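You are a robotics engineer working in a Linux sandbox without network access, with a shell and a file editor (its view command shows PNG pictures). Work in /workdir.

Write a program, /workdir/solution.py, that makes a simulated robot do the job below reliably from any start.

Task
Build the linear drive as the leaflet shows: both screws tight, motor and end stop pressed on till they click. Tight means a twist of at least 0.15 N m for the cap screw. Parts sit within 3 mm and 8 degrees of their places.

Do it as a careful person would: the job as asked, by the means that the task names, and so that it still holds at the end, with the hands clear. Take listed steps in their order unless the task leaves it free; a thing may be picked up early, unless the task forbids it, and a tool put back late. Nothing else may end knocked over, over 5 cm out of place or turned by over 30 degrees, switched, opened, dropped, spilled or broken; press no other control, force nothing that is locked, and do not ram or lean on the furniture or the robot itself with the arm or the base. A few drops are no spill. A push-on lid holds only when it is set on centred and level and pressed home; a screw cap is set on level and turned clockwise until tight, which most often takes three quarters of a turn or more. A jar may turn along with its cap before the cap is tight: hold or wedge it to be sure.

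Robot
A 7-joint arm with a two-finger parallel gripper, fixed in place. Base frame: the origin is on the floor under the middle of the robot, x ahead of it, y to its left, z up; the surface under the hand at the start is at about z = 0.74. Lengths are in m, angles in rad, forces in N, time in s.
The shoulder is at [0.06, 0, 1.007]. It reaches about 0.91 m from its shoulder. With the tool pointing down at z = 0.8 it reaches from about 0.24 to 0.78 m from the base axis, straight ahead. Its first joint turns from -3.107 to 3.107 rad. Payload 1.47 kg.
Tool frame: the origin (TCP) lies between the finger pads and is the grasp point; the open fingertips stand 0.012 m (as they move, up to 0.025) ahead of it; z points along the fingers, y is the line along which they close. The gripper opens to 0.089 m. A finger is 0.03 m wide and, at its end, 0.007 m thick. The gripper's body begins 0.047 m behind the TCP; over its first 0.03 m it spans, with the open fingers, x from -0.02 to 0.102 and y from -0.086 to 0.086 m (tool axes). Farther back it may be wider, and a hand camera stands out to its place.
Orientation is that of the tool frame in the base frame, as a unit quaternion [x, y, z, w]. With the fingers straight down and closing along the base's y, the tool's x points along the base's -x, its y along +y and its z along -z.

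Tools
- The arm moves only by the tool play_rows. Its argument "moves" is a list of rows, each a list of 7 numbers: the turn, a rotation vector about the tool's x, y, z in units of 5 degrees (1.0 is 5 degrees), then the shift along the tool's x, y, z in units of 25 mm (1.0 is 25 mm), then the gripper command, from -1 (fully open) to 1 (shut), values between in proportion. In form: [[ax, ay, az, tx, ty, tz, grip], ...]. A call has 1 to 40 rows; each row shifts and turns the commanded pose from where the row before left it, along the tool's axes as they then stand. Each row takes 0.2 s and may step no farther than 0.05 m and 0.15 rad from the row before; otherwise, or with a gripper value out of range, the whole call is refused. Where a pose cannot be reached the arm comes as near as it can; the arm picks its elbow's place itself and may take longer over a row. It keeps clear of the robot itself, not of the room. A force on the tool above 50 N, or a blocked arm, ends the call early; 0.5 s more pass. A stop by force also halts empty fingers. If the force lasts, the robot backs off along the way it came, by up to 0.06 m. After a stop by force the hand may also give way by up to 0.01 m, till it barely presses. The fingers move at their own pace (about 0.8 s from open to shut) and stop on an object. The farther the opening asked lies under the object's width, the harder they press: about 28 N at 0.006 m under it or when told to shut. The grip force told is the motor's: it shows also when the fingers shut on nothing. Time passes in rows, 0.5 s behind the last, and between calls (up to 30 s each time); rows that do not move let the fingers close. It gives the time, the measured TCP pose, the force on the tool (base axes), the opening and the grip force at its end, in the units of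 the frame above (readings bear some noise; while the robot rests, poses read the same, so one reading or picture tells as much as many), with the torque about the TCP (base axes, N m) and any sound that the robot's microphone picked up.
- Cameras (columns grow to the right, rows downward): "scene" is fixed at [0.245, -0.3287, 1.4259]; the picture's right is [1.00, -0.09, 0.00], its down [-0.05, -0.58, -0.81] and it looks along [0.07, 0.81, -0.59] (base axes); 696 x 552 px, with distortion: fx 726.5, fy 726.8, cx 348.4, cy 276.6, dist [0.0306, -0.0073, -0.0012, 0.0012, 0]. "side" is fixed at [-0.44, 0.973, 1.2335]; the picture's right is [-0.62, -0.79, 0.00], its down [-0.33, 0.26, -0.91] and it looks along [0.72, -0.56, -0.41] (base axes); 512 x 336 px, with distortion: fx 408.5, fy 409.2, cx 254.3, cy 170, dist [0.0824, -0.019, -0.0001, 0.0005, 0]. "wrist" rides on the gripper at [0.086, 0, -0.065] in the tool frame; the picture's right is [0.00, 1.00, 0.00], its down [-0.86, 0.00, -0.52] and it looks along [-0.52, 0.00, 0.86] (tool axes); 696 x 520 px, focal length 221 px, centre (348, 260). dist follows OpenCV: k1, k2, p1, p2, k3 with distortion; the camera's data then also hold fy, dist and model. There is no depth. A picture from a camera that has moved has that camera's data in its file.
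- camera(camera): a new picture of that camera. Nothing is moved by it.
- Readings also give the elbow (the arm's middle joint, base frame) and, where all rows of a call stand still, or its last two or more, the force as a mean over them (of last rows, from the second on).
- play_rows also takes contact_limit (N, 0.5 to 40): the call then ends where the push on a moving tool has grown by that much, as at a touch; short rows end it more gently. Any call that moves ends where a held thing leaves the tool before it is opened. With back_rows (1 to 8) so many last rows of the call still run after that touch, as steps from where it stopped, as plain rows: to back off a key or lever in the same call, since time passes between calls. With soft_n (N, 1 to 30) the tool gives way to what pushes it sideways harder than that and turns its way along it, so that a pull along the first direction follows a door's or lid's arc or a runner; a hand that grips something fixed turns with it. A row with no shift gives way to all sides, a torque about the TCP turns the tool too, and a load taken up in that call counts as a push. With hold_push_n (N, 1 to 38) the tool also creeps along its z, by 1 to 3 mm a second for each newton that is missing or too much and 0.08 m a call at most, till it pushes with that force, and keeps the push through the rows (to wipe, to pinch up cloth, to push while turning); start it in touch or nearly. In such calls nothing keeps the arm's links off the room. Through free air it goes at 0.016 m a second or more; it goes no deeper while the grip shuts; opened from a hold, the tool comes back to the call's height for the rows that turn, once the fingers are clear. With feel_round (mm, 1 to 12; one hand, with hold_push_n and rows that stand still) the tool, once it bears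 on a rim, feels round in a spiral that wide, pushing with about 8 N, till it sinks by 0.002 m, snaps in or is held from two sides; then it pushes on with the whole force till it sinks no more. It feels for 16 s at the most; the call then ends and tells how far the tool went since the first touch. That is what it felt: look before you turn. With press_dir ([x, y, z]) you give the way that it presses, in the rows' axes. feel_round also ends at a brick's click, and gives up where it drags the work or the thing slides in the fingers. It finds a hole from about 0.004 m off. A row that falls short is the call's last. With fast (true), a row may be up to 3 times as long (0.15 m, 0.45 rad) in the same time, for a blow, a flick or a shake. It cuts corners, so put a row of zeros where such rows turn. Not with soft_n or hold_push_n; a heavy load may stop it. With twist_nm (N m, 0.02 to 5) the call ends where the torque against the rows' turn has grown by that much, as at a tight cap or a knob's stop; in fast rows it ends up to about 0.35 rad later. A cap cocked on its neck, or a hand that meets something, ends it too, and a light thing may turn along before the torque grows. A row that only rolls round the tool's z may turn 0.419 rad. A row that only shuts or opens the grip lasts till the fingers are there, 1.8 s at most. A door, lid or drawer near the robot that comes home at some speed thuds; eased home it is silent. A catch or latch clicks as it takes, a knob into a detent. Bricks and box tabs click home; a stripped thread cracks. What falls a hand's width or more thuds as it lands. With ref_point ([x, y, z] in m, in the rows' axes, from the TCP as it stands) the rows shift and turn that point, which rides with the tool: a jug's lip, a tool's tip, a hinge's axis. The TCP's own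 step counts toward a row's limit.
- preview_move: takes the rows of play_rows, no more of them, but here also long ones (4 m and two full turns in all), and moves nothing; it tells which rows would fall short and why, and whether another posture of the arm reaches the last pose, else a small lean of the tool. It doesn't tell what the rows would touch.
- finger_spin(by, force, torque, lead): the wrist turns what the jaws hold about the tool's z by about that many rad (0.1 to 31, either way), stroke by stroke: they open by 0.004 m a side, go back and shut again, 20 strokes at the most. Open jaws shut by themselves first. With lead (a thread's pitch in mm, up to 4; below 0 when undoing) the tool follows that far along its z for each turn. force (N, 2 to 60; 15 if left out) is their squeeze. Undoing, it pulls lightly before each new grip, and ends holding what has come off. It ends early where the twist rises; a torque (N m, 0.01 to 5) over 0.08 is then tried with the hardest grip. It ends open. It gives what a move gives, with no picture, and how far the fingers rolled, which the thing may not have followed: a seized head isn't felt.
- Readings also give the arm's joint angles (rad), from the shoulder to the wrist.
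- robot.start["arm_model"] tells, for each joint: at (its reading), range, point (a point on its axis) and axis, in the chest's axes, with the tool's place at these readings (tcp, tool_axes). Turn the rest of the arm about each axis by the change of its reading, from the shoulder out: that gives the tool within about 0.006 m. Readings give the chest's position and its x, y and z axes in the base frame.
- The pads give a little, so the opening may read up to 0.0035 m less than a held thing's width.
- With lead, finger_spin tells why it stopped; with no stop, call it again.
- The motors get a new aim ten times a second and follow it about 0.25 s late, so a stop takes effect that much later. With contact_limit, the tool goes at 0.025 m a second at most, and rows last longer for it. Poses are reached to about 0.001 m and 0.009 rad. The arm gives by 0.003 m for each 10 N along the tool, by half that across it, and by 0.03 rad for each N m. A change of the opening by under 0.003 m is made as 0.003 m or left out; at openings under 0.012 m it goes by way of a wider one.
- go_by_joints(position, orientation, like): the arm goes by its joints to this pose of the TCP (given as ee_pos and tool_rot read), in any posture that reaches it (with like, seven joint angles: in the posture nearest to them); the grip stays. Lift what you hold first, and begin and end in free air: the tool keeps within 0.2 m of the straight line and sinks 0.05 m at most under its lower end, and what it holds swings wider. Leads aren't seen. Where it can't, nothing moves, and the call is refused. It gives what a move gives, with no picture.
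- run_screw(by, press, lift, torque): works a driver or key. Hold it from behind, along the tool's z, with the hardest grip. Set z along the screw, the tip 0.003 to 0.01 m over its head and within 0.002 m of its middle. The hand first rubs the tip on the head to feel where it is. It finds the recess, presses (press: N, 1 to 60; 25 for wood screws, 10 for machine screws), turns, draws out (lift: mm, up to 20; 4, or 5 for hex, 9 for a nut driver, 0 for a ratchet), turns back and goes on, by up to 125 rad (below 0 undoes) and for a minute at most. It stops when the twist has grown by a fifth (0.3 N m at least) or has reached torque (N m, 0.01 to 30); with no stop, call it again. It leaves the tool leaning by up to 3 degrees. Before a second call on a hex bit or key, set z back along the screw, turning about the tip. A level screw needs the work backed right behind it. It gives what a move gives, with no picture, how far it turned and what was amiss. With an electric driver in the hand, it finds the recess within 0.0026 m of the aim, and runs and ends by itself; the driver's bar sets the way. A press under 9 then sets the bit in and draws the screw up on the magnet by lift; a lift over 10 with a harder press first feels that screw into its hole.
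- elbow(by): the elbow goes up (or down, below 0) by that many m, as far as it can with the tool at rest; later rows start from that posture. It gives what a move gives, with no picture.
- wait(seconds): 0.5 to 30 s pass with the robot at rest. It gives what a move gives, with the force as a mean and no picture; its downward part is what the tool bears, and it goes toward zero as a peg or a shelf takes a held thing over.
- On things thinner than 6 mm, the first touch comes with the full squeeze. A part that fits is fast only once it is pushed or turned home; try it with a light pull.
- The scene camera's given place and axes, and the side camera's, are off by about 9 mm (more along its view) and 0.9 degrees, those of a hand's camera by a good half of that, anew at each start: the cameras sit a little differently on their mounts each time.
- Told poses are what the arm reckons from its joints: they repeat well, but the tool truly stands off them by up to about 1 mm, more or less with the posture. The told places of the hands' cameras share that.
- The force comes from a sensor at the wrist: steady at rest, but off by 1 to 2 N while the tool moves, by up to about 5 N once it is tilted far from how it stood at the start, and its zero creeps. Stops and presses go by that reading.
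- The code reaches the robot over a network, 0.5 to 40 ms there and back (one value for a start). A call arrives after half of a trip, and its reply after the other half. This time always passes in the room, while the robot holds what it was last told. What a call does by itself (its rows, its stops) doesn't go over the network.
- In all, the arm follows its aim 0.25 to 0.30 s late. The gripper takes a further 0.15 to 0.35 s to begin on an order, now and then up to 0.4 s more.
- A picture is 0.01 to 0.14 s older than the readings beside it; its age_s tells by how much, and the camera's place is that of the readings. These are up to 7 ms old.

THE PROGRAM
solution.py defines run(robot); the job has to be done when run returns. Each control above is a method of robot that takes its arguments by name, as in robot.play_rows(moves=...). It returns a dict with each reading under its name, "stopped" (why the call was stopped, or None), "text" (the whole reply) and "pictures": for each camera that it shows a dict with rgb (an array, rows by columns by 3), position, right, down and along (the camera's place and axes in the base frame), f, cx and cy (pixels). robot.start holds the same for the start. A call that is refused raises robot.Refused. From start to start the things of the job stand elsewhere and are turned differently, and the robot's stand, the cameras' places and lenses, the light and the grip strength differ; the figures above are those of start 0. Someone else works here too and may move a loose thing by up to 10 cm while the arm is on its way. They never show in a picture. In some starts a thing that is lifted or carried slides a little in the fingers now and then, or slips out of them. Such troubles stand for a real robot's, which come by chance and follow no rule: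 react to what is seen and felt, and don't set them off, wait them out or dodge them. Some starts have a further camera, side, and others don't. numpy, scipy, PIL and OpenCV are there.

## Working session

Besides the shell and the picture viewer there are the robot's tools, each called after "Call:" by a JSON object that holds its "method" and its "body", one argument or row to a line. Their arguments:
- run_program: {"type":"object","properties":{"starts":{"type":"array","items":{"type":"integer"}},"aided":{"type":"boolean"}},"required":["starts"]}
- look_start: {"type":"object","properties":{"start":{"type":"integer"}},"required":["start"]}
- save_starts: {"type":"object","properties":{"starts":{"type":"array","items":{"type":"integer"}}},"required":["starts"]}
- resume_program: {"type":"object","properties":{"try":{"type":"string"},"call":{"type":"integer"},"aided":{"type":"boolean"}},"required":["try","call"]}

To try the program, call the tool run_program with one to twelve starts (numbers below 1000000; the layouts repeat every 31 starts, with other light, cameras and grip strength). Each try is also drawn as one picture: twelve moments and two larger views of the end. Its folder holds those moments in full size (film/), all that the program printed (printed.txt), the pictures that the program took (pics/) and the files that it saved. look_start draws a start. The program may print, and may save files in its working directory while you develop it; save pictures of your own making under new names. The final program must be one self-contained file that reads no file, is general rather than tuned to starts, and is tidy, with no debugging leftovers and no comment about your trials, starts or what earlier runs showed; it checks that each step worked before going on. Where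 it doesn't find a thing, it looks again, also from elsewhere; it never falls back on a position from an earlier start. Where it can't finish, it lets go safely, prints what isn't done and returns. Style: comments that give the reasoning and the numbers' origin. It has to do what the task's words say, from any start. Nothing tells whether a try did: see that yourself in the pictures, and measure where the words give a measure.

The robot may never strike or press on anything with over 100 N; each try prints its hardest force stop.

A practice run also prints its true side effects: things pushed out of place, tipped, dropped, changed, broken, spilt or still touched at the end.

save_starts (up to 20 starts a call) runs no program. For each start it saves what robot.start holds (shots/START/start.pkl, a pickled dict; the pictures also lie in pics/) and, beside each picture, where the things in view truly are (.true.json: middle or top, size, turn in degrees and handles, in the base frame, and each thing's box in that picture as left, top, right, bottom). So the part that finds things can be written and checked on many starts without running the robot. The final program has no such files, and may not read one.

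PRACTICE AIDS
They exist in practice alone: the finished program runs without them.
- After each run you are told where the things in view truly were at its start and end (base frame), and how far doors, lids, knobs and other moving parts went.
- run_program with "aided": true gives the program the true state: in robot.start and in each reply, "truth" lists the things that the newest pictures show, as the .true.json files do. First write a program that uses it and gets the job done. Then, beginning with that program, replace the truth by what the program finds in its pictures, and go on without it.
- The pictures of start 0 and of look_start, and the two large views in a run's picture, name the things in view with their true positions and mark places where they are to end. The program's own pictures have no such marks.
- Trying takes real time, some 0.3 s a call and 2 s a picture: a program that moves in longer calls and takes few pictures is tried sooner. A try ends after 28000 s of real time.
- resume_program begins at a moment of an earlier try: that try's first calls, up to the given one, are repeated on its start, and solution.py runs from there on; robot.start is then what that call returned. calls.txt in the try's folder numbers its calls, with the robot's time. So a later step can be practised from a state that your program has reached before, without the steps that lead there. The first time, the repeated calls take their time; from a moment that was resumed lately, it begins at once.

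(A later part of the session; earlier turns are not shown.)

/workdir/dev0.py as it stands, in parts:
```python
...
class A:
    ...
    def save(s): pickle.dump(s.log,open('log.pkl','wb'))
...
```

Call:
{"method": "run_program", "body": {
  "starts": [312,336],
  "aided": false
}}

```text
start 312: the program ran to its end; ended at 2154 s after 1328 calls; force stops 0; side effects: none; picture: runs/049_start312/film.png
truly, at the start (base frame, m): small black ball bearing middle [0.094, 0.425, 0.745], turned -161.0 degrees; white gear wheel middle [0.029, 0.672, 0.751], turned -147.0 degrees; brass pinion middle [0.313, 0.637, 0.752], turned -100.0 degrees; short threaded spindle middle [0.495, 0.41, 0.835], turned -45.0 degrees; blue housing cover middle [0.188, 0.684, 0.748], turned 143.0 degrees; large orange ball bearing middle [-0.018, 0.539, 0.746], turned -46.0 degrees; red buffer ring middle [0.175, 0.514, 0.745], turned -156.0 degrees; bronze half nut middle [0.189, 0.418, 0.753], turned -90.0 degrees; bronze half nut middle [0.378, 0.155, 0.753], turned -30.0 degrees; green nut carriage middle [0.434, 0.342, 0.757], turned 33.0 degrees; cap screw middle [0.322, 0.369, 0.75], turned 32.0 degrees; cap screw middle [0.259, 0.25, 0.75], turned 23.0 degrees; yellow end stop middle [0.532, 0.206, 0.749], turned -77.0 degrees; black motor middle [0.373, 0.3, 0.778], turned -163.0 degrees; tee handled hex key middle [0.495, 0.276, 0.798], turned -45.0 degrees; gear housing middle [0.339, 0.481, 0.77], turned -45.0 degrees
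truly, at the end (base frame, m): small black ball bearing middle [0.326, 0.496, 0.756], turned 146.0 degrees; white gear wheel middle [0.326, 0.496, 0.773], turned 163.0 degrees; brass pinion middle [0.363, 0.458, 0.774], turned -113.0 degrees; short threaded spindle middle [0.326, 0.496, 0.841], turned -19.0 degrees; blue housing cover middle [0.339, 0.481, 0.795], turned -45.0 degrees; large orange ball bearing middle [0.326, 0.496, 0.802], turned -68.0 degrees; red buffer ring middle [0.326, 0.496, 0.813], turned -156.0 degrees; bronze half nut middle [0.331, 0.501, 0.831], turned 43.0 degrees; bronze half nut middle [0.32, 0.491, 0.831], turned -137.0 degrees; green nut carriage middle [0.326, 0.496, 0.835], turned 135.0 degrees; cap screw middle [0.407, 0.467, 0.789], turned -33.0 degrees; cap screw middle [0.273, 0.496, 0.789], turned 77.0 degrees; yellow end stop middle [0.326, 0.496, 0.928], turned -63.0 degrees; black motor middle [0.363, 0.458, 0.815], turned -133.0 degrees; gear housing middle [0.34, 0.481, 0.77], turned -45.0 degrees; tee handled hex key middle [0.494, 0.276, 0.798], turned -45.0 degrees
Trying again: a part has slipped out of the fingers.
Trying again: the hand met something.
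Trying again: the key has slid in the fingers or misses the screw, which is not tight.
Trying again: a part has slipped out of the fingers.
Trying again: a part has slipped out of the fingers.
Trying again: a part has slipped out of the fingers.
The linear drive is built.

start 336: the program ran to its end; ended at 1376 s after 862 calls; force stops 0; side effects: none; picture: runs/049_start336/film.png
truly, at the start (base frame, m): small black ball bearing middle [0.214, 0.366, 0.745], turned -152.0 degrees; white gear wheel middle [0.224, 0.539, 0.751], turned -179.0 degrees; brass pinion middle [0.125, 0.473, 0.752], turned -146.0 degrees; short threaded spindle middle [0.566, 0.41, 0.835], turned -45.0 degrees; blue housing cover middle [0.287, 0.694, 0.748], turned 106.0 degrees; large orange ball bearing middle [0.275, 0.413, 0.746], turned 71.0 degrees; red buffer ring middle [0.367, 0.263, 0.745], turned -55.0 degrees; bronze half nut middle [0.274, 0.291, 0.753], turned 32.0 degrees; bronze half nut middle [0.049, 0.516, 0.753], turned -133.0 degrees; green nut carriage middle [0.362, 0.375, 0.757], turned 28.0 degrees; cap screw middle [0.432, 0.223, 0.75], turned 63.0 degrees; cap screw middle [0.431, 0.134, 0.75], turned 87.0 degrees; yellow end stop middle [0.398, 0.641, 0.749], turned 106.0 degrees; black motor middle [0.495, 0.58, 0.778], turned -93.0 degrees
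truly, at the end (base frame, m): small black ball bearing middle [0.396, 0.495, 0.756], turned -122.0 degrees; white gear wheel middle [0.396, 0.495, 0.774], turned -174.0 degrees; brass pinion middle [0.434, 0.458, 0.774], turned -156.0 degrees; short threaded spindle middle [0.396, 0.495, 0.841], turned 10.0 degrees; blue housing cover middle [0.41, 0.481, 0.795], turned -45.0 degrees; large orange ball bearing middle [0.396, 0.495, 0.802], turned 84.0 degrees; red buffer ring middle [0.396, 0.495, 0.813], turned -70.0 degrees; bronze half nut middle [0.391, 0.49, 0.831], turned -136.0 degrees; bronze half nut middle [0.402, 0.501, 0.831], turned 43.0 degrees; green nut carriage middle [0.396, 0.496, 0.835], turned -45.0 degrees; cap screw middle [0.477, 0.466, 0.789], turned 7.0 degrees; cap screw middle [0.344, 0.495, 0.789], turned 132.0 degrees; yellow end stop middle [0.396, 0.496, 0.928], turned 86.0 degrees; black motor middle [0.434, 0.458, 0.815], turned -61.0 degrees; gear housing middle [0.41, 0.481, 0.77], turned -45.0 degrees; leaflet middle [0.532, 0.773, 0.873], turned -50.0 degrees
The linear drive is built.
```

View /workdir/runs/049_start312/film.png

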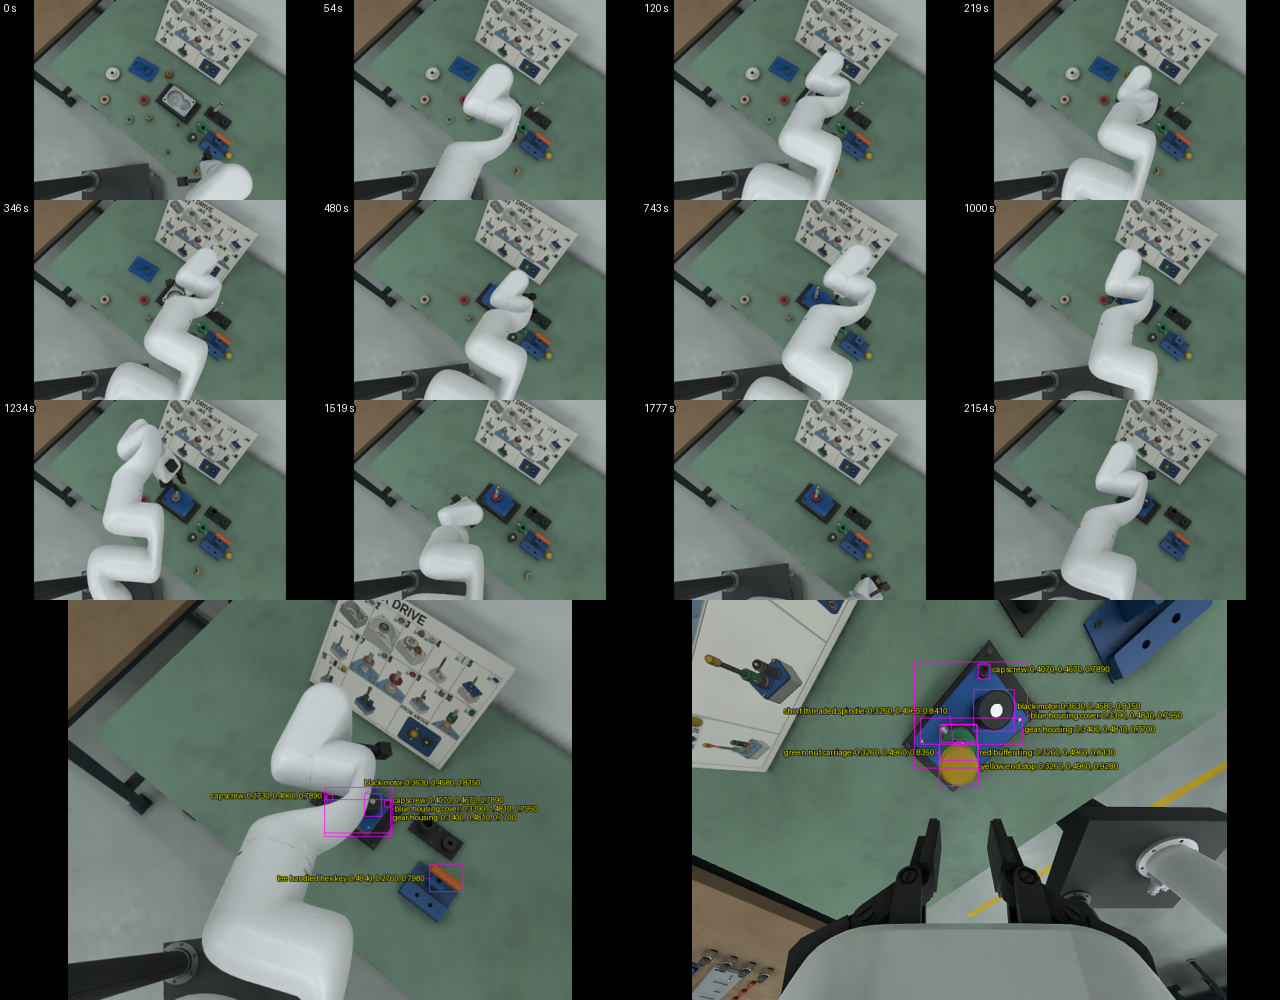

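View /workdir/runs/049_start336/film.png

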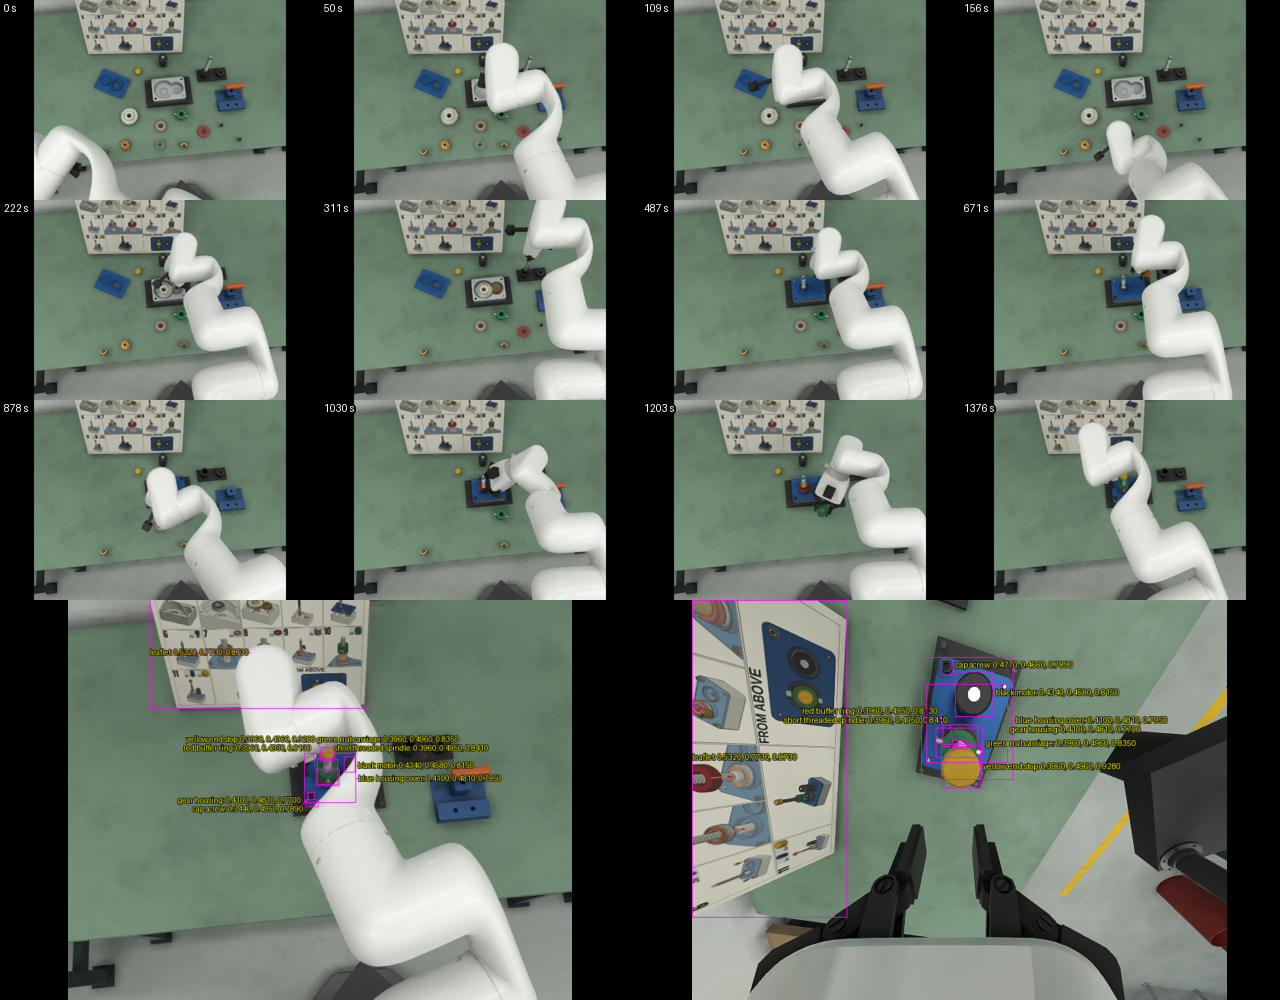

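```bash
cd /workdir && cmp solution.py runs/049_start336/solution.py && echo same-as-run; grep -n -i -E "truth|pickle|open\(|debug|import os" solution.py; grep -E "^(import|from) " solution.py; for s in 305 307; do echo $s; tail -70 runs/043_start$s/calls.txt | awk '{printf "%s", substr($4,1,1)}'; echo; done; for s in 304 305 306 307 308 309 310 311; do echo -n "$s slips: "; grep -c slipped runs/043_start$s/printed.txt; done; grep -c slipped runs/049_start3*/printed.txt
python - <<'E'
from PIL import Image
S=[304,306,307,308,309,310,311]
ims=[Image.open(f'/workdir/runs/043_start{s}/film.png').crop((640,600,1280,1000)) for s in S]
W=Image.new('RGB',(640*3,400*3))
for i,m in enumerate(ims): W.paste(m,(640*(i%3),400*(i//3)))
W.save('/workdir/v/ends.png')
E
```

```text
same-as-run
import collections
import contextlib
import functools
import itertools
import cv2
import numpy as np
from scipy.optimize import least_squares
from scipy.spatial import ConvexHull
from scipy.spatial.transform import Rotation
305
cppgpppcpppppppppppppcpcgpcgggpcpggppppppgpcgggpcpggppppppppppgpcgggpc
307
ppppppcpcppggggppcppppcppgpppcppppppppcpcgpcgggpcpggppppppppppgpcgggpc
304 slips: 0
305 slips: 0
306 slips: 0
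307 slips: 0
308 slips: 5
309 slips: 0
310 slips: 3
311 slips: 0
runs/049_start312/printed.txt:4
runs/049_start336/printed.txt:0
```

View /workdir/v/ends.png

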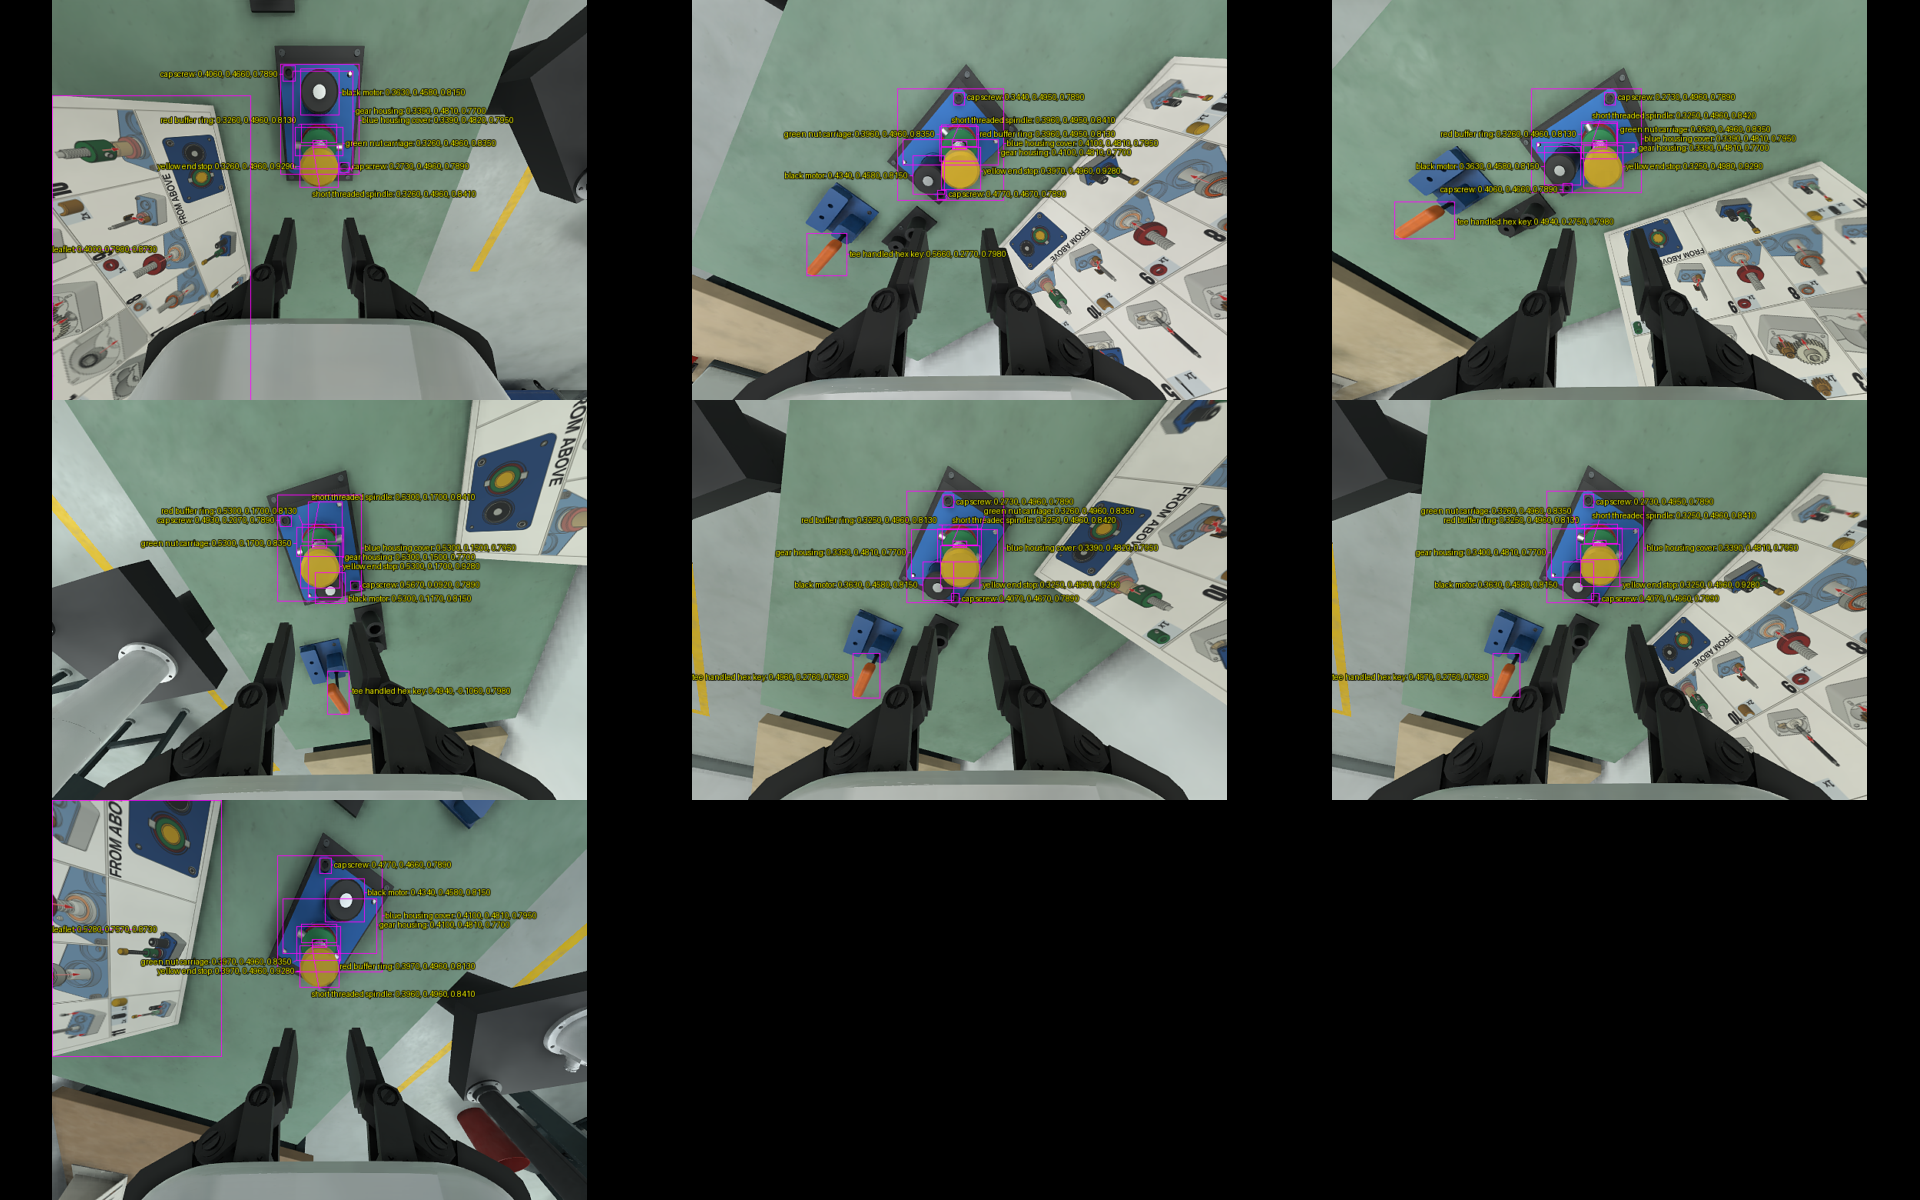

